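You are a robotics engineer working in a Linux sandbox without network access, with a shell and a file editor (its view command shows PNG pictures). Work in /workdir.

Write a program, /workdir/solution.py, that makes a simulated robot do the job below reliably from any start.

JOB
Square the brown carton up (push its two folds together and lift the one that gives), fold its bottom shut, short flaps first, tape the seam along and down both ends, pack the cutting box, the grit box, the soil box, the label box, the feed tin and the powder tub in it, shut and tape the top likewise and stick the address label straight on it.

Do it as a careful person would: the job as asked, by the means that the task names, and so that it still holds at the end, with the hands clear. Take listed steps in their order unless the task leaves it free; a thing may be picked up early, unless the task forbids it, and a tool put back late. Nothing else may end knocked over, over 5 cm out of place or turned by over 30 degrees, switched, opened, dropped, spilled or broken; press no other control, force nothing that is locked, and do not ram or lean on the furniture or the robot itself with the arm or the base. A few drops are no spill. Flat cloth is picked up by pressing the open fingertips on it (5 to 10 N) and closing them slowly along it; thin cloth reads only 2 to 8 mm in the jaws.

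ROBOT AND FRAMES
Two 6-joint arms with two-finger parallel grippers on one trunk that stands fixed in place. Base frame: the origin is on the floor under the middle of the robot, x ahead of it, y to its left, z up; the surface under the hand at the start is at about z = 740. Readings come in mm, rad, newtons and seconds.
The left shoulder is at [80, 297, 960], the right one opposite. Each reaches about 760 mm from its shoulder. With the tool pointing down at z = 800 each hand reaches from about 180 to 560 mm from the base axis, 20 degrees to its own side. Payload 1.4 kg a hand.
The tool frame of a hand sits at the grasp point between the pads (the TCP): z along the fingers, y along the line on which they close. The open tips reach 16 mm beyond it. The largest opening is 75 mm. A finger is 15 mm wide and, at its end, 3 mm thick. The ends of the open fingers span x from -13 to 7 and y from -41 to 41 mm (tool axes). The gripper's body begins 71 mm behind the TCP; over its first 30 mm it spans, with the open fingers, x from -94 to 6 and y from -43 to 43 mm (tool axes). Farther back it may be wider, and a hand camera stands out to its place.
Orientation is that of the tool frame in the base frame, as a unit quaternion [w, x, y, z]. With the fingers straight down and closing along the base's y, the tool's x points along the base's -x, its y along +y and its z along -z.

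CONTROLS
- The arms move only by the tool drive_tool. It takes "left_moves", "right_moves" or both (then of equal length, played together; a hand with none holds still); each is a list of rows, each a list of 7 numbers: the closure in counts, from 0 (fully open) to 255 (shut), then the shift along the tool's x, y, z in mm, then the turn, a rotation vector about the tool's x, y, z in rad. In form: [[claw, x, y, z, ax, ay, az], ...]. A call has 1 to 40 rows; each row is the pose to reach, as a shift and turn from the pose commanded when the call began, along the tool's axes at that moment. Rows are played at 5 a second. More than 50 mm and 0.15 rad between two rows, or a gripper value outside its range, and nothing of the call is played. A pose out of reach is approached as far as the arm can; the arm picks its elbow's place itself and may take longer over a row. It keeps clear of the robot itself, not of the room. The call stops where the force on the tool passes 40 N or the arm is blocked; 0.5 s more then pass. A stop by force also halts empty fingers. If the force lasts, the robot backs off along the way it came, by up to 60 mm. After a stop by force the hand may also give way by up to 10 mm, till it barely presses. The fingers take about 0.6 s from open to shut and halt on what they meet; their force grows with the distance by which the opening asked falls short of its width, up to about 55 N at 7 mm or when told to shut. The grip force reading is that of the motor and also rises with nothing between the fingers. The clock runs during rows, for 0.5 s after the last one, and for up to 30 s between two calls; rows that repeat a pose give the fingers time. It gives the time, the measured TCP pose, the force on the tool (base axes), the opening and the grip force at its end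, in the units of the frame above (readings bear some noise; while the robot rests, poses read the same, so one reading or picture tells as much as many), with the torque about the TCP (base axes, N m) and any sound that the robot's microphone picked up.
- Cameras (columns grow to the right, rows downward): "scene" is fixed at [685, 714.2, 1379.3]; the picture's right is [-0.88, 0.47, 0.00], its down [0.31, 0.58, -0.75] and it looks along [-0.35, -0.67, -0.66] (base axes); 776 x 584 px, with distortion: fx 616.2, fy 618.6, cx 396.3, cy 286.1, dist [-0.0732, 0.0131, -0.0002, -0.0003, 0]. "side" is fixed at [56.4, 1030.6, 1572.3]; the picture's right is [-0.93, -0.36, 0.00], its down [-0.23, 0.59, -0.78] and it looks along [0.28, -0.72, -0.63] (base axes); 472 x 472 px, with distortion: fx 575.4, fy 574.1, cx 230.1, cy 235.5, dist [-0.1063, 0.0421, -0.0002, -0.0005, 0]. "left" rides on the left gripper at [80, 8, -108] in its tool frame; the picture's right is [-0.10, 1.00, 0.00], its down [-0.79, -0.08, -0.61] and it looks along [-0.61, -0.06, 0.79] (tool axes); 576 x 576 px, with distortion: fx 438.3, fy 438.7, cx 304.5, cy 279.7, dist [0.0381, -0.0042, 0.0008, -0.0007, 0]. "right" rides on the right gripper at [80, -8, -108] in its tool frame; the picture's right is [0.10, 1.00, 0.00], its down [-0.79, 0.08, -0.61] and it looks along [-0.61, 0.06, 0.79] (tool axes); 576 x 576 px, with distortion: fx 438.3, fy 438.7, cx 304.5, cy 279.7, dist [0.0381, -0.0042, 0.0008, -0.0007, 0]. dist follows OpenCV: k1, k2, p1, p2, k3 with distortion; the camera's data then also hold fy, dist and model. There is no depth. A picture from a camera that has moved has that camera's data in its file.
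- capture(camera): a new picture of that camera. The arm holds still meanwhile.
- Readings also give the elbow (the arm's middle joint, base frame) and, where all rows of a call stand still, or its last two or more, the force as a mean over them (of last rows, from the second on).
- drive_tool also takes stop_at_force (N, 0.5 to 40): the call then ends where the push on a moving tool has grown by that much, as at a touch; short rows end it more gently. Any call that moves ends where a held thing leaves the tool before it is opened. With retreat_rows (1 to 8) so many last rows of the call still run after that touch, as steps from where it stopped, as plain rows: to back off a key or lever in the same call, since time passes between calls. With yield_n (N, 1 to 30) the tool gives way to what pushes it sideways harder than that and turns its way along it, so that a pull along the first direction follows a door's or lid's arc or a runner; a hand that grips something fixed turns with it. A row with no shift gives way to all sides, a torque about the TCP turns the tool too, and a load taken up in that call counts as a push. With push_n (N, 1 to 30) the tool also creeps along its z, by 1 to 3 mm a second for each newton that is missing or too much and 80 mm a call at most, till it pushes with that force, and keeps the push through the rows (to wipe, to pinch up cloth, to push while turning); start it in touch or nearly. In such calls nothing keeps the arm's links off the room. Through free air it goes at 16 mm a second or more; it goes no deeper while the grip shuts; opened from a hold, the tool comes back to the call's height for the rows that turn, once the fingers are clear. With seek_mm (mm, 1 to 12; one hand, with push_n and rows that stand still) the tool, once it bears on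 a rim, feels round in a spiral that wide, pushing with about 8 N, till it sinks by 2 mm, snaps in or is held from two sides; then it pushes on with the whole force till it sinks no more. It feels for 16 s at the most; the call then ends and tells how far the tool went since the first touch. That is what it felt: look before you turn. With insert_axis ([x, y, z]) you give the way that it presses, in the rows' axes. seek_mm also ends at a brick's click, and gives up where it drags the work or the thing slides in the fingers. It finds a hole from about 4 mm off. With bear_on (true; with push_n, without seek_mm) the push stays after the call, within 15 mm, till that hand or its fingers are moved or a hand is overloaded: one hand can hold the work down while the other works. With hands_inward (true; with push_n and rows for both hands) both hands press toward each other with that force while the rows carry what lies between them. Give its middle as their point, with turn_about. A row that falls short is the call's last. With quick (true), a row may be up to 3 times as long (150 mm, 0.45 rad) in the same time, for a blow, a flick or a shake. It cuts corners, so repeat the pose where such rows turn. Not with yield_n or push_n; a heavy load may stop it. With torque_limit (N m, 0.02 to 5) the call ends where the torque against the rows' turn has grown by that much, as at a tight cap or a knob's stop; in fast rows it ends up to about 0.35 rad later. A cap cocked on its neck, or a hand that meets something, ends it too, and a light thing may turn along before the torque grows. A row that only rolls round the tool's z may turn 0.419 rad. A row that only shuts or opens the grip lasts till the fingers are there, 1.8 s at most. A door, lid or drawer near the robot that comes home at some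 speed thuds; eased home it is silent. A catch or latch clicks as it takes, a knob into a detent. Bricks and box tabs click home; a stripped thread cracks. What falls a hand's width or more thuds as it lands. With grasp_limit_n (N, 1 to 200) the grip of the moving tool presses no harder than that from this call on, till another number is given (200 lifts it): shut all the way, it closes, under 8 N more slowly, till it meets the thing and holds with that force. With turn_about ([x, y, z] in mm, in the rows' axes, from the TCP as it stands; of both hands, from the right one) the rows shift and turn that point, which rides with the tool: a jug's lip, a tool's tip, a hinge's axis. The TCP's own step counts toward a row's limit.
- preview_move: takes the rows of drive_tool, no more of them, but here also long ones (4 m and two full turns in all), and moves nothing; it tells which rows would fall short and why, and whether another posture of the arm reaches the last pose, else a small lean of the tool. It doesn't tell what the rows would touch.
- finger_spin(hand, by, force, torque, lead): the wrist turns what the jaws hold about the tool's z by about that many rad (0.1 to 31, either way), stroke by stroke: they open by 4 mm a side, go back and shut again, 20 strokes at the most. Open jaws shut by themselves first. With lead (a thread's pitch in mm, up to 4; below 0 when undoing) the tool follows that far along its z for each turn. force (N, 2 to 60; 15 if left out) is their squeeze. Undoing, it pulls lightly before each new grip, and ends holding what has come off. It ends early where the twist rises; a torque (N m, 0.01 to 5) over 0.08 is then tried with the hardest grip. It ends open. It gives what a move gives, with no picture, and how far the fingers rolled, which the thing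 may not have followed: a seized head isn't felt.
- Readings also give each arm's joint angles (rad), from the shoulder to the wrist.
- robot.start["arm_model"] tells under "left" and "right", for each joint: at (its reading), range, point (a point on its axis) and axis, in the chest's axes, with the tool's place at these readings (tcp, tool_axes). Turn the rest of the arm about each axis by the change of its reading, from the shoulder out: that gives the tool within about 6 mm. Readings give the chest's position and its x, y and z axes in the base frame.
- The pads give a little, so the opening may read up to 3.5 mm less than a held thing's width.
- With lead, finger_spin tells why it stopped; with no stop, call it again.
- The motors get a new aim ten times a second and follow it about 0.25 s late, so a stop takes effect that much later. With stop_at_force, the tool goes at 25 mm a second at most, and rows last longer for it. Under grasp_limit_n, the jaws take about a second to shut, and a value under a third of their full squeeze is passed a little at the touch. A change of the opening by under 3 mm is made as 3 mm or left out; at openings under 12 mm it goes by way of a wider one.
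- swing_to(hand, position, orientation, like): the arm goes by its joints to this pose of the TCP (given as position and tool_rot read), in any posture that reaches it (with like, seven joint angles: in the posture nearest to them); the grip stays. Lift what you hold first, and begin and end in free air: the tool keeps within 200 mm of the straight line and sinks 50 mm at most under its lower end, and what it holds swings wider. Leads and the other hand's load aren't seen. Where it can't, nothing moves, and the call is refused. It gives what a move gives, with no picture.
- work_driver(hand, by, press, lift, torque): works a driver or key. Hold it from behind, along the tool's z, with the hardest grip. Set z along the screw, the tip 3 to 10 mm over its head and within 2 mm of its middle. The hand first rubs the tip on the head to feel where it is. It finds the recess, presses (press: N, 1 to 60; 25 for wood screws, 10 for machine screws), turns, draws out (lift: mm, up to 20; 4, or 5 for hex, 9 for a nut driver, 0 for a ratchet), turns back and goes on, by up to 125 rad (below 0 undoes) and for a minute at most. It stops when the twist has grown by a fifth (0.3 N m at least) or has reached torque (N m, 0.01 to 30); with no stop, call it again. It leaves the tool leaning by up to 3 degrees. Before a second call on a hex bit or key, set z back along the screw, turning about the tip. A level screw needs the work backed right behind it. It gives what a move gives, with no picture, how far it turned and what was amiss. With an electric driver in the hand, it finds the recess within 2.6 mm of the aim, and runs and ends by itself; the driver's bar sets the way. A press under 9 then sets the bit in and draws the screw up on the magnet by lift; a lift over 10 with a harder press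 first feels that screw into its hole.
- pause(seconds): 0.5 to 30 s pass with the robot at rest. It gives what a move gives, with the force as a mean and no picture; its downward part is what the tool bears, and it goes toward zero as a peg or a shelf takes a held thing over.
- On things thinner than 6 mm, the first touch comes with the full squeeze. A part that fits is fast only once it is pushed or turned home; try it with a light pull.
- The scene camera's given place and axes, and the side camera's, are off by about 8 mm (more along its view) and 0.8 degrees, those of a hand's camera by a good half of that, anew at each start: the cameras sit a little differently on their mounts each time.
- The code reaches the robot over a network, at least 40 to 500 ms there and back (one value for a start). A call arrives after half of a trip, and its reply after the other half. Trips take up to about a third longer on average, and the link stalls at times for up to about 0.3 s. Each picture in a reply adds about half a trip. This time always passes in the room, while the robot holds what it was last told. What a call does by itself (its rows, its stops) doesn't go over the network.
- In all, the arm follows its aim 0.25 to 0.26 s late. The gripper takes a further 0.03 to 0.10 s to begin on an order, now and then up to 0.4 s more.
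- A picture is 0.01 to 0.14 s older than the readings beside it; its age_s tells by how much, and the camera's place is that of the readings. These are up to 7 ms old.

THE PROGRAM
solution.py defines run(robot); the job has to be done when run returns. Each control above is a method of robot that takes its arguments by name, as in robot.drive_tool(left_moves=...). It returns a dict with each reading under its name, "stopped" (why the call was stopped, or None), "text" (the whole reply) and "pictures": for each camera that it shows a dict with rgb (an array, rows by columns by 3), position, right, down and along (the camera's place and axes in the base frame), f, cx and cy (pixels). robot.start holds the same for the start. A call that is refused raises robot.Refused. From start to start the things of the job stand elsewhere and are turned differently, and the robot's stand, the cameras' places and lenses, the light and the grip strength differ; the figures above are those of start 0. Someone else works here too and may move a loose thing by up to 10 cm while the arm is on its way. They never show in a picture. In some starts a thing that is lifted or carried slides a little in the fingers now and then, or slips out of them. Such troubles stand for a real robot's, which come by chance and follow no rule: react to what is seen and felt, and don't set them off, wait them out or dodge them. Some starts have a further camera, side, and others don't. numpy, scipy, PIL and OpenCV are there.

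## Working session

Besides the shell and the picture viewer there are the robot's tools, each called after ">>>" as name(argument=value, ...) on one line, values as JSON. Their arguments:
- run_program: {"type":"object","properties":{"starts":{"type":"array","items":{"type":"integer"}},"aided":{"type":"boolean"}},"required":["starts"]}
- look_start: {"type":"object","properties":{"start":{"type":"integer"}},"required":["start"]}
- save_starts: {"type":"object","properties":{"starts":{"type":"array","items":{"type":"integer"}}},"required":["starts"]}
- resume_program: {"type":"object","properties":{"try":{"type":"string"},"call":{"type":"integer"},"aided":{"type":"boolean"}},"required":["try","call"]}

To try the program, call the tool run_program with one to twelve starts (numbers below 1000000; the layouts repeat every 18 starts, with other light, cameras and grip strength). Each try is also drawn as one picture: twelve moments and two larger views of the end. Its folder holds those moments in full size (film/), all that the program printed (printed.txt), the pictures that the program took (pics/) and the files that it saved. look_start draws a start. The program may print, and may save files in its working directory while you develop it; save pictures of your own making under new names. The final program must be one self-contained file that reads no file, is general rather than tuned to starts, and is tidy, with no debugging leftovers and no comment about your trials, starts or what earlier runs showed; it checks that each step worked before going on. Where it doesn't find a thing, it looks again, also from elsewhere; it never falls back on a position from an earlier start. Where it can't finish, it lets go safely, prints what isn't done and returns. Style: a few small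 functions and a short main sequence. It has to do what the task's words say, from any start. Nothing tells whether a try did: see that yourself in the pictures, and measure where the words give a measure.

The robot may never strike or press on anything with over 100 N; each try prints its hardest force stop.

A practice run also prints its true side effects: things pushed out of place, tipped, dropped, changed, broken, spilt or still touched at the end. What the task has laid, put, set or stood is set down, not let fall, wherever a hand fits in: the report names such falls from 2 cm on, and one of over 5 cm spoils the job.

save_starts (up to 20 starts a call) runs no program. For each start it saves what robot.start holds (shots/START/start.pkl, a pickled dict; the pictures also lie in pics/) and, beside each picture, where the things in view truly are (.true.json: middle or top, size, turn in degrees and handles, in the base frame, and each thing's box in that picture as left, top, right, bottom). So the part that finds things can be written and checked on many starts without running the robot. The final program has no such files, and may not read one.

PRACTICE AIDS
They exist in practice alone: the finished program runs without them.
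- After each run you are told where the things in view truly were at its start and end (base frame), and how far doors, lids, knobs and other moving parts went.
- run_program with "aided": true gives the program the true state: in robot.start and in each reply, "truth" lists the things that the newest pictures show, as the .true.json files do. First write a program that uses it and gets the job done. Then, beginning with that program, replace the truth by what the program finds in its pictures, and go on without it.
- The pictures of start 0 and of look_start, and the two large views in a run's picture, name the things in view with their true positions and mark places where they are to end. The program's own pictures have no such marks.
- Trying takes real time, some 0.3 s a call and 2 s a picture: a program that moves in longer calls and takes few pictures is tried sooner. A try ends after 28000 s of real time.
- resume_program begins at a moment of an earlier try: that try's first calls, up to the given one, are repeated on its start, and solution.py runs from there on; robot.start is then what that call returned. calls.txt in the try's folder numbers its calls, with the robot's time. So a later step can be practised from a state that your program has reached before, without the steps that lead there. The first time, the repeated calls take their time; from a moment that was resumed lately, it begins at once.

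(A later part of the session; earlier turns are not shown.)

```bash
cd /workdir; cat dev/lib.py dev/aid.py dev/exp.py dev/ed.py dev/build.py dev/stub.py
```

```text
import glob,pickle,time,os
os.environ['OPENBLAS_NUM_THREADS']='1'
for f in sorted(glob.glob('/workdir/src/[a-y]_*.py')): exec(compile(open(f).read(),f,'exec'))
np.set_printoptions(precision=1,suppress=True,linewidth=170); cv2.setNumThreads(1)
exec(compile(open('/workdir/dev/aid.py').read(),'aid.py','exec'))
# practice helpers
import resource,copy
LOG=Record(rig=None,gauge=np.eye(4),line=[],keep=True,quiet=False,verbose=False,flaps=0,corner=0)
def out(*a):
    flush(); print(*a)
def flush():
    if LOG.line: builtins.print('    '+' '.join(LOG.line)); LOG.line=[]
import builtins
def print(*a,**k):
    if LOG.line: l=LOG.line; LOG.line=[]; builtins.print('    '+' '.join(l))
    builtins.print(*a,**k)
def ints(v): return ' '.join(f'{x:.0f}' for x in np.ravel(v)).replace('-0','0')
_call=Rig.call
def call(s,name,**k):
    s.n=getattr(s,'n',0)+1; r=_call(s,name,**k); s.last=r; LOG.rig=s
    for t in r.get('truth',[]) if r.get('pictures') else []: s.__dict__.setdefault('truth',{})[t['name'].replace('brown carton ','')]=dict(t,n=s.n,clock=s.clock)
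    if name=='drive_tool':
        extra=[l for l in r['text'].split('\n') if not l.startswith(('left_','right_','chest','clock','stops so far','left joints','right joints'))]
        for l in [l for l in extra if l.replace(', rip','')!='heard: rip']: LOG.quiet or LOG.line.append(f'<{s.n} '+(l.replace('heard: ','')[:26] if l.startswith('heard') else re.sub(r'out of reach, approached as far as the arm can: row.*?: |; short.*|the force on the tool passed its limit | \(the readings.*|; the commanded.*','',l)[:80])+'>')
    return r
Rig.call=call
TRUE={GUN:'green tape gun',FEEDER:'address label'}
def true_numbers(rig,name):
    t=rig.truth.get(TRUE.get(name,name))
    if not t: return None
    T=pose(t['centre'],turn(Z,float(t['yaw'])+90*(name==FEEDER)))
    if name==FEEDER: T=T@inv(LABEL_AT)
    return getattr(rig,'gauge',np.eye(4))@T
def truth_of(s):
    import json; t={}
    for f in glob.glob(f'/workdir/shots/{s}/pics/*.true.json'): t.update({x['name'].replace('brown carton ',''):x for x in json.load(open(f))['things']})
    return t
def truth_carton(t):
    th=[v['now'] if k!='back wall' else 180-v['now'] for k,v in t.items() if k.endswith('wall')]
    c=Carton(pose(),np.mean(th) if th else 2); P=[];Q=[]
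    for k,n in enumerate(('right','back','left','front')):
        key=n+' wall' if n!='front' else 'brown carton'
        if key in t: P.append(pos(c.wall(k))); Q.append(t[key]['centre'])
        for j,e in ((k,'bottom'),(k+4,'top')):
            if f'{n} {e} flap' in t:
                v=t[f'{n} {e} flap']; c.flaps[j]=v['now']; P+=[pos(c.flap(j)),apply(c.flap(j),43*Z)]; Q+=[v['pivot'],v['centre']]
    P,Q=A(P),A(Q); R=Rotation.align_vectors(Q-Q.mean(0),P-P.mean(0))[0].as_matrix(); c.T=pose(Q.mean(0)-R@P.mean(0),R); return c
def true_carton(rig,shoot=False):
    if shoot: [rig.shoot(c) for c in rig.fixed]
    last=max(v.get('clock',0) for v in rig.truth.values()); t={k:v for k,v in rig.truth.items() if v.get('clock',0)>last-(.1 if shoot else 9)}; c=truth_carton(t)
    for j in range(8):
        k=('right','back','left','front')[j%4]+(' bottom flap',' top flap')[j//4]
        if k not in t and k in rig.truth: c.flaps[j]=rig.truth[k]['now']
    c.T=getattr(rig,'gauge',np.eye(4))@c.T; return c
def slim(shots):
    o=[]
    for s in shots:
        c=copy.copy(s); c.__dict__={k:v for k,v in vars(s).items() if k not in('spots','looks')}; c.rgb=cv2.imencode('.png',s.rgb)[1]; o.append(c)
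    return o
def fat(shots):
    for s in shots: s.rgb=cv2.imdecode(s.rgb,1)
    return shots
def keep(kind,shots,**d):
    rig=LOG.rig
    if LOG.keep and len(shots)<20: pickle.dump(Record(shots=slim(shots),**d),open(f'/workdir/dev/looks/{rig.tag}_{rig.n:04}_{kind}.pkl','wb'))
def note(kind,*a):
    rig=LOG.rig
    if rig is None: return
    has=bool(getattr(rig,'truth',None)) and hasattr(rig,'gauge')
    try:
        if kind=='cost':
            if a[1]>4 or LOG.verbose or len(a)>2 or a[0][-1]=='>': LOG.line.append(f'{a[0]}:{a[1]:.0f}'+(f'({ints(a[2])})' if len(a)>2 else ''))
        elif kind=='thing':
            name,n,q,shots=a; T=true_numbers(rig,name) if has else None
            e=[0,0,0] if T is None else [*(n[:2]-pos(T)[:2]),0 if SIZES[name][0]==SIZES[name][1] else (n[2]-heading(T[:3,0])+90)%180-90]
            if len(shots)<20 and (np.abs(e).max()>2.5 or q<.22 or LOG.verbose): LOG.line.append(f'[{name[:7]} {rig.n} e{ints(e)} q{100*q:.0f}/{len(shots)}]')
            keep('thing',shots,name=name,found=n,quality=q,true=T)
        elif kind=='carton':
            c,guess,q,shots=a; t=true_carton(rig) if has else c; up=slice(0,4) if c.T[2,2]>0 else slice(4,8); lyingc=abs(c.T[2,2])<.5
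            e=norm(pos(c.T)-pos(t.T))>4 or apart(ori(c.T),ori(t.T))>1.5 or q<.55; g=norm(pos(guess.T)-pos(t.T))>9 or apart(ori(guess.T),ori(t.T))>4
            if not(e or g or LOG.verbose or not has): LOG.line.append(f'c{rig.n}'+(f'({ints(pos(t.T)[:2])} h{heading(t.T[:3,0])%180:.0f} k{t.corner:.0f}'+('' if lyingc else f' f{ints(t.flaps[up])}')+')' if abs(t.flaps-LOG.flaps).max()>6 or abs(t.corner-LOG.corner)>6 else '')); LOG.flaps,LOG.corner=t.flaps,t.corner
            else: out(f'  c{rig.n} at {ints(pos(t.T)[:2])} h{heading(t.T[:3,0])%180:.0f} k{t.corner:.0f}'+(f' f[{ints(t.flaps)}]' if t.corner>20 else '')+f' | guess {ints((pos(guess.T)-pos(t.T)))} r{apart(ori(guess.T),ori(t.T)):.0f} | seen {ints(pos(c.T)-pos(t.T))} r{apart(ori(c.T),ori(t.T)):.0f} k{c.corner-t.corner:.0f}'+('' if lyingc else f' f[{ints((c.flaps-t.flaps)[up])}]')+f' q{100*q:.0f}/{len(shots)}')
            keep('carton',shots,found=c,guess=guess,quality=q,true=t)
        elif kind=='tape':
            LOG.line.append(f'[tape '+' '.join(''.join(str(min(9,int(10*v))) for v in r) for r in a[0])+']'); keep('tape',a[2],carton=a[1])
        elif kind=='label':
            LOG.line.append(f'[label {ints(a[0])} q{100*a[1]:.0f}]'); keep('label',a[2],found=a[0],quality=a[1])
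        elif kind=='grip':
            if abs(a[1]-a[2])>3.5: LOG.line.append(f'[grip {a[0]} {a[1]:.0f}/{a[2]:.0f}]')
        else: LOG.line.append(f'[{kind} '+' '.join(ints(x) if not isinstance(x,str) else x for x in a)+']')
    except Exception as e: out('note failed',kind,repr(e))
def stamp(r): return f"{r.get('clock',0):.2f}_{r['left_position'][0]:.1f}_{r['right_position'][0]:.1f}"
def save(rig,scene,i,**more):
    if 'left_position' not in rig.last or 'clock' not in rig.last: rig.wait(.5)
    d={k:v for k,v in vars(rig).items() if k not in('robot','last','shots')}; pickle.dump((d,scene,i,more),open(f'/workdir/dev/states/{rig.tag}_{i}_{rig.n}_{stamp(rig.last)}.pkl','wb'))
def load(robot,pat=None):
    fs=sorted(glob.glob(f'/workdir/dev/states/{pat or "*"}.pkl'),key=os.path.getmtime)[::-1]; num=lambda s:A(s.split('_')[-3:],float)
    f=fs[0] if pat else min(fs,key=lambda f:norm(num(f[:-4])-num(stamp(robot.start))))
    if not pat: print('=== load',os.path.basename(f),stamp(robot.start))
    d,scene,i,more=pickle.load(open(f,'rb')); rig=Rig.__new__(Rig); rig.__dict__.update(d); rig.robot=robot; rig.heard=set(); rig.errors={n:rig.error[k] for n,k in SLOTS.items()}; [setattr(a,'error',rig.errors[a.hand]) for a in rig.arms]
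    if robot: rig.take(robot.start); rig.last=robot.start
    LOG.rig=rig; return rig,scene,i
def begin(robot):
    if robot.start.get('clock',0)>0: return load(robot)
    rig=Rig(robot); rig.truth={t['name'].replace('brown carton ',''):dict(t,n=0) for t in robot.start.get('truth',[])}
    cam=robot.start['pictures']['scene']['position']; rig.tag=f'{int(round(cam[0]*10))}'
    scene=find_things(rig); c=pos(scene.carton.T)
    lay=int(np.argmin([norm(A(truth_of(i).get('brown carton',{'centre':[0]*3})['centre'])[:2]+[0,-85]-c[:2])+sum(norm(A(truth_of(i)[n]['centre'])-pos(scene.things[n].T)) if n in truth_of(i) else 15 for n in GOODS) for i in range(18)]))
    rig.tag=f'{lay:02}-{rig.tag}'
    if rig.truth:
        names=[n for n in SIZES if true_numbers(rig,n) is not None and n!=FEEDER]; f=A([pos(scene.things[n].T) for n in names]+[c]); t=A([pos(true_numbers(rig,n)) for n in names]+[pos(true_carton(rig).T)]); f[:,2]=t[:,2]=0
        R=Rotation.align_vectors(f-f.mean(0),t-t.mean(0))[0].as_matrix(); rig.gauge=pose(f.mean(0)-R@t.mean(0),R); worst=norm(apply(rig.gauge,t)-f).max()
    else: worst=0
    out(f'=== {rig.tag} cams {rig.fixed} y{cam[1]:.0f} worst {worst:.0f} near {scene.near:.0f}'); return rig,scene,0
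def play(robot,stop=99,retry=True):
    t0=time.time(); rig,scene,first=begin(robot)
    try:
        for i,step in list(enumerate(STEPS))[first:stop]:
            save(rig,scene,i); out(f'{i} {step.__name__} @{rig.n}'); persist(rig,scene,step) if retry else step(rig,scene)
        save(rig,scene,min(stop,len(STEPS)))
        if stop>=len(STEPS): clear_hands(rig,scene)
        out('DONE',end:='')
    except Failed as e: out('FAILED',rig.n,repr(e))
    finally: out(f'  end @{rig.n} sim {rig.clock:.0f} real {time.time()-t0:.0f} cpu {time.process_time():.0f} mem {resource.getrusage(0).ru_maxrss//1024}')
    return rig,scene
def snap(rig,c):
    p=rig.shoot(c); rig.__dict__.setdefault('shots',[]).append(p); return p
def sheet(ps,cols=4,h=400,name='a'):
    ims=[np.ascontiguousarray((p.rgb if hasattr(p,'rgb') else p)[...,::-1]) for p in ps]; ims=[cv2.resize(i,(i.shape[1]*h//i.shape[0],h),interpolation=cv2.INTER_AREA) for i in ims]
    rows=[np.hstack(ims[i:i+cols]) for i in range(0,len(ims),cols)]; w=max(r.shape[1] for r in rows)
    cv2.imwrite(f'/workdir/pics/{name}.png',np.vstack([np.pad(r,((0,0),(0,w-r.shape[1]),(0,0))) for r in rows]))
def drawn(shot,*sets):
    im=shot.rgb.copy()
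    for bs,col in sets:
        for b in bs:
            P=shot.project(apply(b.T,A(list(itertools.product((-1,1),repeat=3)))*b.half)); cv2.polylines(im,[cv2.convexHull(np.int32(P.clip(-3000,3000)))],True,col)
    return im
def looks(pat):
    for f in sorted(glob.glob(f'/workdir/dev/looks/{pat}.pkl')):
        d=pickle.load(open(f,'rb')); fat(d.shots); d.file=os.path.basename(f)[:-4]; yield d
def brief(rig,tag='',*arms):
    out(f'{tag} [{rig.n}]',' | '.join(f"{a.hand[0]} {ints(apply(a.T,a.point))} e{ints(apply(a.T,a.point)-apply(a.aim,a.point))} r{apart(ori(a.T),ori(a.aim)):.0f} F{ints(a.felt)} w{a.opening:.0f}" for a in arms or rig.arms))
def dirs(p): return [(int(heading(T[:3,2])),int(angle(T[:3,2],-Z)),int(heading(T[:3,0]))) for T in p]
def dataset(pat="*",k=0,n=1):
    for f in sorted(glob.glob(f"/workdir/dev/set/{pat}.pkl"))[k::n]: yield pickle.load(open(f,'rb'))
def trace(cams=(),split=True,when=lambda rig:True):
    """prints the state after every stage of every move"""
    _move=Rig.move
    def move(s,paths,forces=None,widths=None,**k):
        n=max(len(np.reshape(p,(-1,4,4))) for p in paths.values())
        if not when(s) or (n>9 and not forces): return _move(s,paths,forces,widths=widths,**k)
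        for i in range(n) if split else [None]:
            pick=lambda d,sh:d and {a:(v if i is None else np.broadcast_to(v,(n,)+sh)[i]) for a,v in d.items()}
            r=_move(s,pick(paths,(4,4)),pick(forces,(3,)),widths=pick(widths,()),**k)
            t=true_carton(s,True); [snap(s,c) for c in cams]
            brief(s,f'{ints(pos(t.T))} h{heading(t.T[:3,0])%180:.0f} k{t.corner:.0f}'+(f' f[{ints(t.flaps[:4] if t.T[2,2]>0 else t.flaps[4:])}]' if abs(t.T[2,2])>.5 else ''),*paths)
            if r: return r
    Rig.move=move
def gun_state(rig,tag=''):
    rig.shoot('scene'); t=rig.truth['green tape gun']; G=inv(rig.right.T@inv(rig.right.hold))@rig.gauge
    c,h=apply(G,t['centre']),apply(G,t['handles'][0]); out(f'  {tag} @{rig.n} t{rig.clock:.0f} gun {ints(c)} handle {ints(h)} droop {np.degrees(np.arctan2(h[2]-c[2],c[0]-h[0])):.1f} tilt {t.get("tilt")} w{rig.right.opening:.1f} f{rig.last.get("right_grasp_force")}'+('' if t['n']==rig.n else ' old'))
from lib import *
import lib
def run(robot):
    rig,scene,i=load(robot); LOG.quiet=True; _move=Rig.move; n=[0]
    def state(s,forces):
        t=true_carton(rig,True); L=scene.spot; R=ori(L).T@ori(t.T); p=ori(L).T@(pos(t.T)-pos(L)); sx=R[:,0]*np.sign(R[1,0])
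        tips=[apply(inv(t.T),apply(a.T,leading_edge(ori(a.T),unit(forces[a])))) for a in rig.arms]
        out(f'{np.degrees(np.arctan2(R[0,2],R[2,2])):.0f}@{p[0]:.0f},{p[1]:.0f},{p[2]-TABLE:.0f} yaw{57*sx[0]:.0f} tilt{57*sx[2]:.0f}',*[f'| {ints(q)} e{ints(ori(L).T@a.ahead)} F{ints(ori(L).T@a.felt)}' for a,q in zip(rig.arms,tips)],ints(t.flaps[4:]))
    def move(s,paths,forces=None,**k):
        r=_move(s,paths,forces,**k)
        if len(paths)==2 and forces and k.get('speed') in (30,50): state(s,{a:np.reshape(f,(-1,3))[-1] for a,f in forces.items()})
        return r
    Rig.move=move
    for _ in range(2):
        carton=scene.carton
        if carton.T[2,2]<-.5: break
        plan, squeeze = (LAYING_OVER, 7) if carton.T[2, 2] > .5 else (RIGHTING, 6)
        see_turned(rig, scene, [carry(rig, carton, scene.spot, scene.room(), plan, squeeze, 90), carton]); flush()
def sub(path, old, new, count=1):
    path='/workdir/src/'+path if '/' not in path else path
    s=open(path).read()
    assert old in s, (path, old)
    open(path,'w').write(s.replace(old,new) if count==0 else s.replace(old,new,count))
def swap(path, first, nxt, new):
    path='/workdir/src/'+path if '/' not in path else path
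    s=open(path).read(); a=s.index(first); b=s.index(nxt,a+1) if nxt else len(s)
    open(path,'w').write(s[:a]+new+s[b:])
import glob,re,sys
s=''.join(open(f).read() for f in sorted(glob.glob('/workdir/src/[a-y]_*.py')))
if 'dev' not in sys.argv: s=''.join(l for l in s.splitlines(True) if not l.rstrip().endswith('# DEV'))
s=re.sub(r'\n+(# -{20,} )',r'\n\n\n\1',s).rstrip()+'\n'
open(sys.argv[1] if len(sys.argv)>1 else '/workdir/solution.py','w').write(s); print(len(s.splitlines()),'lines')
import sys; sys.path.insert(0,'/workdir/dev')
def run(robot):
    import contextlib, traceback, os
    with open(f'/workdir/dev/log_{os.getpid()}.txt','a',buffering=1) as f, contextlib.redirect_stdout(f):
        try:
            import exp
            exp.run(robot)
        except Exception: traceback.print_exc(file=f)
```

```bash
cd /workdir; cat src/f_square.py src/h_shut.py
```

```text
# ---------------------------------------------------------------- squaring up

TIP_CORNERS = A([(x, y, 16) for x in (-8, 6) for y in (-3, 3)], float)


def lying(fold, across, corner):
    """The carton on its long wall with its left fold at `fold`, opened to `corner`."""
    R = axes(np.cross(across, Z), across)
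    return Carton(pose(fold + R @ (LENGTH / 2 * X + WIDTH / 2 * A([cos(corner), sin(corner), 0])), R), corner)


def folds(carton):
    """The left and the right fold of a lying carton."""
    half = LENGTH / 2 * X + WIDTH / 2 * A([cos(carton.corner), sin(carton.corner), 0])
    return apply(carton.T, -half), apply(carton.T, half)


def leading_edge(R, way):
    """The point of the shut fingertips that is foremost along a way."""
    ahead = TIP_CORNERS @ times(R.swapaxes(-1, -2), way)[..., None]
    weights = np.exp(2 * (ahead - ahead.max(-2, keepdims=True)))
    return (weights * TIP_CORNERS).sum(-2) / weights.sum(-2)


def fingertip_path(rig, arm, stages, stiffness=1., partner=None, turns=ORIENTATIONS):
    """Poses for the shut fingertips through stages of (place, force, boxes, cost of each orientation)."""
    costs = []
    for i, (place, force, boxes, liking) in enumerate(stages):
        liking = liking + np.zeros(len(turns))
        cost, fair = liking + 100., liking < 25
        poses = placed(place, turns[fair], leading_edge(turns[fair], unit(force)))
        cost[fair] = liking[fair] + rig.strain(arm, poses, boxes, force, 0, False if partner is None else partner[i], TIP)
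        costs.append(cost)
    turns, worst = smoothest(turns, costs, stiffness)
    note('cost', 'tip', worst)  # DEV
    return placed(A([s[0] for s in stages]), turns, leading_edge(turns, unit(A([s[1] for s in stages]))))


def pointing(direction, slack):
    return (angle(ORIENTATIONS[:, :, 2], direction) / slack) ** 2


def poking(way, height):
    """How ill each orientation suits a poke at a height, with the fingertips on the table."""
    edge = times(ORIENTATIONS, leading_edge(ORIENTATIONS, way))
    rise = edge[:, 2] - (ORIENTATIONS[:, 2] @ TIP_CORNERS.T).min(-1)
    behind = edge @ way - (way @ ORIENTATIONS @ A([(x, y, 0) for x in (-17, 6) for y in (-6, 6)]).T).max(-1)
    return ((rise - height) / .7) ** 2 + np.maximum(0, 4 - behind) ** 2


def level_jaws(closing, leans):
    """Orientations that point down, close along the given level directions and lean round them."""
    closing = np.reshape(closing, (-1, 1, 3))
    z = times(rot(np.radians(leans)[:, None] * closing), -Z)
    return np.concatenate([axes(z, np.cross(way * closing, z)).reshape(-1, 3, 3) for way in (1, -1)])


def crowding(frames, points, room, need):
    """How badly points that ride on each of the frames lack free room round them."""
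    low = apply(frames[:, None], A(points, float)) * (1, 1, 0) + (TABLE + 20) * Z
    return (np.maximum(0, need - clearance(low, room, table=False).min(1)) / 5) ** 2


def elbow_room(scene, room):
    """A place near the flat carton's own that is handy for the arms and leaves room at its folds."""
    flat, steps = scene.carton, A(list(itertools.product(range(-130, 91, 10), range(-180, 91, 10), range(-12, 33, 4))), float)
    frames = pose(pos(flat.T) + steps * (1, 1, 0), turn(Z, steps[:, 2]) @ ori(flat.T))
    x, y, yaw = frames[:, 0, 3], frames[:, 1, 3], heading(-frames[:, :3, 2])
    cost = norm(steps / (60, 60, 15)) + (np.maximum(0, np.abs(x - 395) - 25) / 35) ** 2 + (np.maximum(0, np.abs(y + 155) - 20) / 18) ** 2
    cost += (np.maximum(0, np.abs(yaw + 3) - 5) / 6) ** 2 + (np.maximum(0, 85 - scene.on_table(pos(frames))) / 8) ** 2
    edge = rim(A([205, 137]))[:, [0, 2, 1]]
    best = np.argsort(cost)[:1500]
    cost, frames = cost[best], frames[best]
    cost += crowding(frames, edge, room, 16) + crowding(between(flat.T, frames, np.full(len(best), .5)), edge, room, 4)
    cost += crowding(frames, [(a, 0, b) for a in (-225, 225) for b in (-30, 0, 30)], room, 28)
    return flat.but(T=frames[cost.argmin()])


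def drag(rig, flat, goal, room):
    """Slides the flat carton with two spread fingertips on its middle."""
    arm, boxes = rig.right, room + flat.panels()
    frames = between(flat.T, goal.T, (0, .5, 1))
    turns = level_jaws(times(turn(Z, np.arange(-60, 61, 20)), flat.T[:3, 0] * (1, 1, 0)), np.arange(-30, 31, 10))
    paths = frames[:, None] @ inv(flat.T) @ placed(pos(flat.T) * (1, 1, 0) + (TABLE + 13) * Z, turns, TIP)
    costs = sum(rig.strain(arm, T, room, -10 * Z, 70, point=TIP) for T in paths) + (angle(turns[:, :, 2], -Z) / 30) ** 2
    path = paths[:, costs.argmin()]
    arm.width, arm.point = 70, TIP
    rig.travel(arm, moved(path[0], 25 * Z), boxes)
    pull = 4 * unit(pos(goal.T) - pos(flat.T)) - 10 * Z
    rig.move({arm: path[[0, 0, 1, 2, 2]]}, {arm: [0 * Z, -10 * Z, pull, pull, 0 * Z]}, speed=50)
    rig.move({arm: moved(path[2], 40 * Z)})


JAWS = 58.


def pocket(carton):
    """The right hand's pose at the right fold: one pad behind it and, once it has risen, the other fingertip on the upper wall."""
    across, corner = carton.T[:3, 0], carton.corner
    lean = np.interp(corner, (45, 80), (18, 25))
    drop = np.interp(corner, (6, 22), (9, JAWS * sin(lean)))
    back = np.tan(np.radians(min(lean, 90 - corner)))
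    tip = folds(carton)[1] + (CARD - drop) * Z + (CARD * sin(corner) - drop * back) * across
    return placed(tip, axes(-sin(lean) * across - cos(lean) * Z, np.cross(across, Z)), (-1, -JAWS / 2, 16))


def touch_table(rig, paths):
    """Lowers the fingertips from just over the table until they bear on it; tells how far below their aims that was."""
    rig.settle(*paths, within=1.5, tries=2)
    rig.move(paths, dict.fromkeys(paths, -3 * Z), speed=25, rest=2)
    return [arm.aim[2, 3] - arm.T[2, 3] for arm in paths]


def on_table(T, width):
    """The pose lowered or raised until the fingertips just touch the table."""
    corners = TIP_CORNERS + np.sign(TIP_CORNERS) * Y * width / 2
    return moved(T, (TABLE - apply(T, corners)[:, 2].min()) * Z)


def opening_plan(rig, carton, room, squeeze):
    """The carton's stages from its present corner to past square, and each hand's poses and forces."""
    left, right = rig.arms
    across, steps = carton.T[:3, 0], A([2, 6, 11, 20, 34, 48, 62, 75, 88, 100])
    corners = np.r_[carton.corner, steps[steps > carton.corner + 3]]
    stages = [lying(folds(carton)[0] - 5 * across, across, c) for c in corners]
    near, far = np.moveaxis(A([folds(c) for c in stages]), 1, 0)
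    push, hold = (np.interp(corners, steps, table)[:, None] for table in
                  ((squeeze, squeeze, 16, 11, 9, 7, 6, 5, 4, 3), (0, 0, 0, 0, 1, 2, 3, 4, 5, 7)))
    push = push * unit(near - far) - hold * times(turn(-np.cross(Z, across), corners), across)
    resist = -(push @ across)[:, None] * across - np.interp(corners, (11, 34), (7, 3))[:, None] * Z
    stop = fingertip_path(rig, left, [(near[0], resist[0], room + stages[k].panels(), poking(across, 3.5)) for k in (0, -1)], 1000)[0]
    left.width, left.point, right.width, right.point = 0, leading_edge(ori(stop), across), JAWS, TIP
    lifted = A([pocket(c) for c in stages])
    lifted[0] = on_table(lifted[0], JAWS) if carton.corner < 4 else lifted[0]
    return stages, {left: A([on_table(stop, 0)] * len(stages)), right: lifted}, {left: resist, right: push}


def at_stage(table, index):
    return {arm: rows[index] for arm, rows in table.items()}


def meet_folds(rig, carton, paths, boxes):
    """Sets the fingertips down beside both folds and brings them in touch; corrects the paths by where the table is felt."""
    left, right = rig.arms
    across = carton.T[:3, 0]
    downs = {left: moved(paths[left][0], -3 * across), right: moved(paths[right][0], 14 * across)}
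    for arm, T in downs.items():
        rig.travel(arm, moved(T, 30 * Z), boxes)
    rig.move({arm: moved(T, 9 * Z) for arm, T in downs.items()}, speed=60)
    low = rig.arms if carton.corner < 4 else [left]
    for arm, depth in zip(low, touch_table(rig, {arm: moved(downs[arm], -2 * Z) for arm in low})):
        paths[arm] = moved(paths[arm], (-2 - depth + 1.5 * (arm is right)) * Z)
    rig.move({right: moved(paths[right][0], 13 * across)}, {right: 0 * Z}, speed=20)
    rig.settle(right, tries=2)
    rig.move(at_stage(paths, 0), {left: 2 * across - 3 * Z, right: -2 * across}, speed=25)


def shove(rig, carton, distance):
    """While the right hand holds the carton open, the left comes off the table and pushes it to the right."""
    left, right = rig.arms
    across = carton.T[:3, 0]
    steps = A([(-12, 1), (-16, 22), (-6, 22), (distance - 6, 22)])
    rig.move({right: right.aim, left: left.aim}, {right: -8 * Z, left: 0 * Z})
    rig.move({left: moved(left.aim, steps[:, :1] * across + steps[:, 1:] * Z), right: moved(right.aim, A([[0], [0], [0], [distance]]) * across)},
             {left: A([[0], [0], [0], [3]]) * across}, speed=50)
    rig.move({left: moved(left.aim, 30 * Z - 50 * across), right: right.aim}, {left: 0 * Z, right: -10 * Z - across}, speed=70)
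    return carton.but(T=moved(carton.T, distance * across))


def open_up(rig, carton, room, squeeze):
    """Pushes the folds together and lifts the right one until the carton is past square. Gives None if it does not follow."""
    left, right = rig.arms
    stages, paths, forces = opening_plan(rig, carton, room, squeeze)
    across, done = carton.T[:3, 0], 0
    meet_folds(rig, carton, paths, room + carton.panels())
    for corner in (carton.corner, 34, 62, 88, 100):
        upto = sum(c.corner <= corner for c in stages)
        if upto > done:
            stopped = rig.move(at_stage(paths, slice(done, upto)), at_stage(forces, slice(done, upto)), speed=30 if corner < 40 else 50)
            ahead, done = right.ahead @ unit(forces[right][upto - 1]), upto
            note('ahead', corner, ahead)  # DEV
            if stopped or abs(ahead) > 26:
                if ahead < 0:
                    rig.move(at_stage(paths, np.arange(done)[::-1]), {arm: 5 * unit(f[0]) for arm, f in forces.items()}, speed=60)
                rig.move({arm: moved(arm.aim, A([[0], [50]]) * Z - 20 * arm.side * across) for arm in rig.arms}, dict.fromkeys(rig.arms, 0 * Z), speed=60)
                return None
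    opened = shove(rig, stages[-1], np.clip(stages[-1].T[1, 3] + 125, 0, 120))
    rig.travel(left, moved(left.aim, 130 * Z - 110 * across - 40 * X), room + opened.panels())
    return opened


def set_creases(rig, carton, room, seconds):
    """With the right fold between the fingers, leans the carton well past square, holds it there and lets it spring back."""
    arm = rig.right
    start, across = folds(carton)[0], unit(carton.T[:3, 0] * [1, 1, 0])
    stages = [lying(start, across, c) for c in np.r_[np.linspace(carton.corner, 135, 4), np.linspace(135, 91, 4)[1:]]]
    forces = -A([9, 8, 6, 4, 3, 2, 0])[:, None] * Z
    path = A([pocket(c) for c in stages])
    if not arm.force.any():
        arm.width, arm.point = JAWS, TIP
        rig.travel(arm, moved(path[0], 20 * (across + Z)), room + carton.panels())
        rig.move({arm: path[0]}, speed=40)
    rig.move({arm: path[:4]}, {arm: forces[:4]}, speed=60)
    rig.wait(seconds)
    rig.move({arm: path[4:]}, {arm: forces[4:]}, speed=60)
    rig.move({arm: moved(path[-1], A([12 * Z + 8 * across, 45 * (Z + across)]))})
    return stages[-1].but(corner=90.)


def lay_ready(rig, scene):
    """Drags the flat carton to where the hands can get at its folds."""
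    for slack in (6, 12, 20):
        goal = elbow_room(scene, scene.room())
        if norm(pos(goal.T) - pos(scene.carton.T)) < 25 and apart(ori(goal.T), ori(scene.carton.T)) < slack:
            return
        drag(rig, scene.carton, goal, scene.room())
        see_carton(rig, scene, [goal])


def see_lying(rig, scene, likely):
    """The lying carton, whether it has stayed open or sunk back."""
    fold, across = folds(scene.carton)[0], scene.carton.T[:3, 0]
    return see_carton(rig, scene, [likely, lying(fold, across, 10.), lying(fold, across, 45.)], corner=20)


def square_up(rig, scene):
    see_carton(rig, scene)
    for squeeze in (26, 28, 30, 30, 30, 30, 30):
        carton = scene.carton
        if carton.corner < 4:
            lay_ready(rig, scene)
        opened = carton if carton.corner > 79 else open_up(rig, scene.carton, scene.room(), squeeze)
        if opened:
            scene.carton = set_creases(rig, opened, scene.room(), np.clip((90 - carton.corner) / 3, .5, 4))
        if see_lying(rig, scene, scene.carton.but(corner=85.) if opened else scene.carton).corner > 86:
            return
    raise Failed('the carton does not stay square')


# ---------------------------------------------------------------- folding an end shut

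HOLDING = -17 * Z
SHANK = A([(x, side * np.interp(d, (0, 16, 36, 51), (3, 6, 9, 15)), 16 - d) for d in range(0, 52, 4) for side in (-1, 1)
           for x in (6, np.interp(d, (0, 16, 36, 51), (-8, -17, -30, -48)))]) - TIP


def flap_stages(arm, carton, ks, k, plan, room, turns=ORIENTATIONS):
    """Stages for a fingertip on flap k while the flaps ks follow a plan of (bend, distance from the crease, force, offset)."""
    stages = []
    for bend, radius, force, offset in plan:
        now = carton.folded({j: bend + carton.flaps[j] * np.interp(bend, (45, 90), (1, 0)) * (carton.flaps[j] < 30) for j in ks})
        F = now.flap(k)
        place = apply(F, (CARD / 2, offset * np.sign(F[1, 1]), radius))
        out, _, up = np.moveaxis(ori(F).T @ turns @ SHANK.T, 1, 0)
        sunk = np.where(up < FLAP - radius + 4, -out, 0).max(1)
        frames = links(arm.hand, joints(arm.hand, placed(place, turns, TIP))[0])
        creep = 1000 * (torques(frames, place, F[:3, 0]) * torques(frames, place, F[:3, 2])) @ (1 / STIFFNESS + GIVE)
        liking = (np.maximum(0, sunk - 5) / 2) ** 2 + (angle(turns[:, :, 2], -F[:3, 0] - .5 * Z) / 60) ** 2 + (creep / 1.2) ** 2
        stages.append((place, -(force + .01) * F[:3, 0], room + now.panels(), liking))
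    return stages


def close_in(rig, paths, stages):
    """Brings shut fingertips to the start of their paths, last from outside and above."""
    for arm, path in paths.items():
        arm.width, arm.point = 0, TIP
        rig.travel(arm, moved(path[0], 15 * Z - 18 * unit(stages[arm][1][1])), stages[arm][0][2])
    rig.move({arm: path[0] for arm, path in paths.items()}, speed=60)
    rig.settle(*paths, within=2.5, tries=2)


def press_along(rig, paths, stages, steps):
    """Takes the fingertips through these of their stages, pressing harder where one falls behind."""
    extra = dict.fromkeys(paths, 0)
    for i in steps:
        forces = {arm: stages[arm][i][1] + extra[arm] * unit(stages[arm][i][1]) for arm in paths}
        rig.move(at_stage(paths, i), forces, speed=60)
        for arm in paths:
            lag = -arm.ahead @ unit(forces[arm]) - 5
            extra[arm] = np.clip(extra[arm] + .2 * lag, 0, 9)


def seam_of(carton):
    """The level direction of the seam, toward the left."""
    return unit(carton.T[:3, 0] * (1, 1, 0)) * np.sign(carton.T[1, 0])


def upper_flaps(carton):
    """The numbers of the upper end's flaps: the short ones left and right, the long ones near and far."""
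    end = 0 if carton.T[2, 2] > 0 else 4
    return ([end + k for k in ((0, 2) if carton.T[1, 0] > 0 else (2, 0))],
            [end + k for k in ((3, 1) if carton.T[0, 1] > 0 else (1, 3))])


def fold_short_flaps(rig, carton, room, bend):
    """Both hands press the short flaps in past flat and hold them there until the creases have set."""
    ks = upper_flaps(carton)[0]
    plan = [(*p, 0) for p in ((-16, 64, 0), (0, 64, 2), (20, 64, 4), (45, 64, 4.5), (70, 64, 5), (95, 62, 5), ((95 + bend) / 2, 58, 4), (bend, 54, 3.5))]
    stages = {arm: flap_stages(arm, carton, ks, k, plan, room) for arm, k in zip(rig.arms, ks)}
    paths = {}
    for arm in rig.arms * 2:
        paths[arm] = fingertip_path(rig, arm, stages[arm], partner=paths.get(rig.other(arm)))
    close_in(rig, paths, stages)
    press_along(rig, paths, stages, range(1, len(plan)))
    rig.wait(5)
    rig.move(at_stage(paths, [6, 5, 4]), dict.fromkeys(paths, 0 * Z), speed=80)
    rig.move({arm: moved(arm.aim, 70 * Z) for arm in rig.arms})
    return carton.folded({k: bend - 50 for k in ks})


def bridge(carton):
    """The left hand laid along the far side of the seam, so that it holds both short flaps down."""
    seam = seam_of(carton)
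    tip = pos(carton.T) - 74 * seam + 34 * np.cross(seam, Z) + (HEIGHT / 2 - 14) * Z
    return placed(tip, axes(-sin(51) * seam - cos(51) * Z, -Z), (6, 0, 16))


def long_flap_paths(rig, carton, room, bridged):
    """Stages and paths of the right hand on the near flap and of the left, with its jaws level and across the seam, on the far one."""
    (left, right), ks = rig.arms, upper_flaps(carton)[1]
    plan = [(*p, 30) for p in ((-16, 72, 0), (0, 72, 2), (20, 72, 5), (45, 71, 6), (68, 68, 6), (90, 64, 7))]
    turns = level_jaws(times(turn(Z, A([45, 60, 75, 90, 105, 120, 135])), seam_of(carton)), np.arange(-50, 51, 10))
    stages = {left: flap_stages(left, carton, ks, ks[1], plan, room, turns), right: flap_stages(right, carton, ks, ks[0], plan, room)}
    paths = {left: fingertip_path(rig, left, stages[left], 3, None, turns)}
    beside = [bridge(carton)] * 4 + list(paths[left][4:]) if bridged else paths[left]
    paths[right] = fingertip_path(rig, right, stages[right], partner=beside)
    paths[left] = fingertip_path(rig, left, stages[left], 3, paths[right], turns)
    return stages, paths


def fold_long_flaps(rig, carton, room, bridged, hold_at):
    """Both hands fold the long flaps; then the left spreads its fingers over the seam, so far along it, and holds them alone."""
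    left, right = rig.arms
    left.width = right.width = 0
    stages, paths = long_flap_paths(rig, carton, room, bridged)
    if bridged:
        over = bridge(carton)
        close_in(rig, {right: paths[right]}, stages)
        rig.travel(left, moved(over, 70 * Z), room + carton.panels())
        rig.settle(left, within=2, tries=2)
        rig.move({left: over}, {left: -3 * Z}, speed=50)
        press_along(rig, {right: paths[right]}, stages, (1, 2, 3))
        rig.move({left: moved(over, 110 * Z)}, {left: 0 * Z})
        close_in(rig, {left: paths[left]}, stages)
        press_along(rig, {left: paths[left]}, stages, (1, 2, 3))
    else:
        close_in(rig, paths, stages)
        press_along(rig, paths, stages, (1, 2, 3))
    press_along(rig, paths, stages, (4, 5))
    seam = seam_of(carton)
    far = np.cross(seam, Z)
    rig.move({left: left.aim, right: [right.aim] + [moved(right.aim, -80 * seam)] * 2},
             {left: -10 * Z, right: [-5 * Z, -5 * Z - 3 * seam, -10 * Z]}, speed=60)
    width = 48 / abs(left.aim[:3, 1] @ far)
    over = placed(pos(carton.T) + TOP * Z + hold_at * seam, ori(left.aim), leading_edge(ori(left.aim), -Z) * (1, 0, 1))
    rig.move({left: [left.aim, over, over]}, {left: [-4 * Z, -4 * Z + 3 * unit(pos(over) - pos(left.aim)), HOLDING]}, speed=40, widths={left: [0, width, width]})
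    rig.move({right: [right.aim, moved(right.aim, 30 * Z - 40 * right.aim[:3, 2])]}, {right: 0 * Z})
    return carton.folded({k: 90 for pair in upper_flaps(carton) for k in pair})
```

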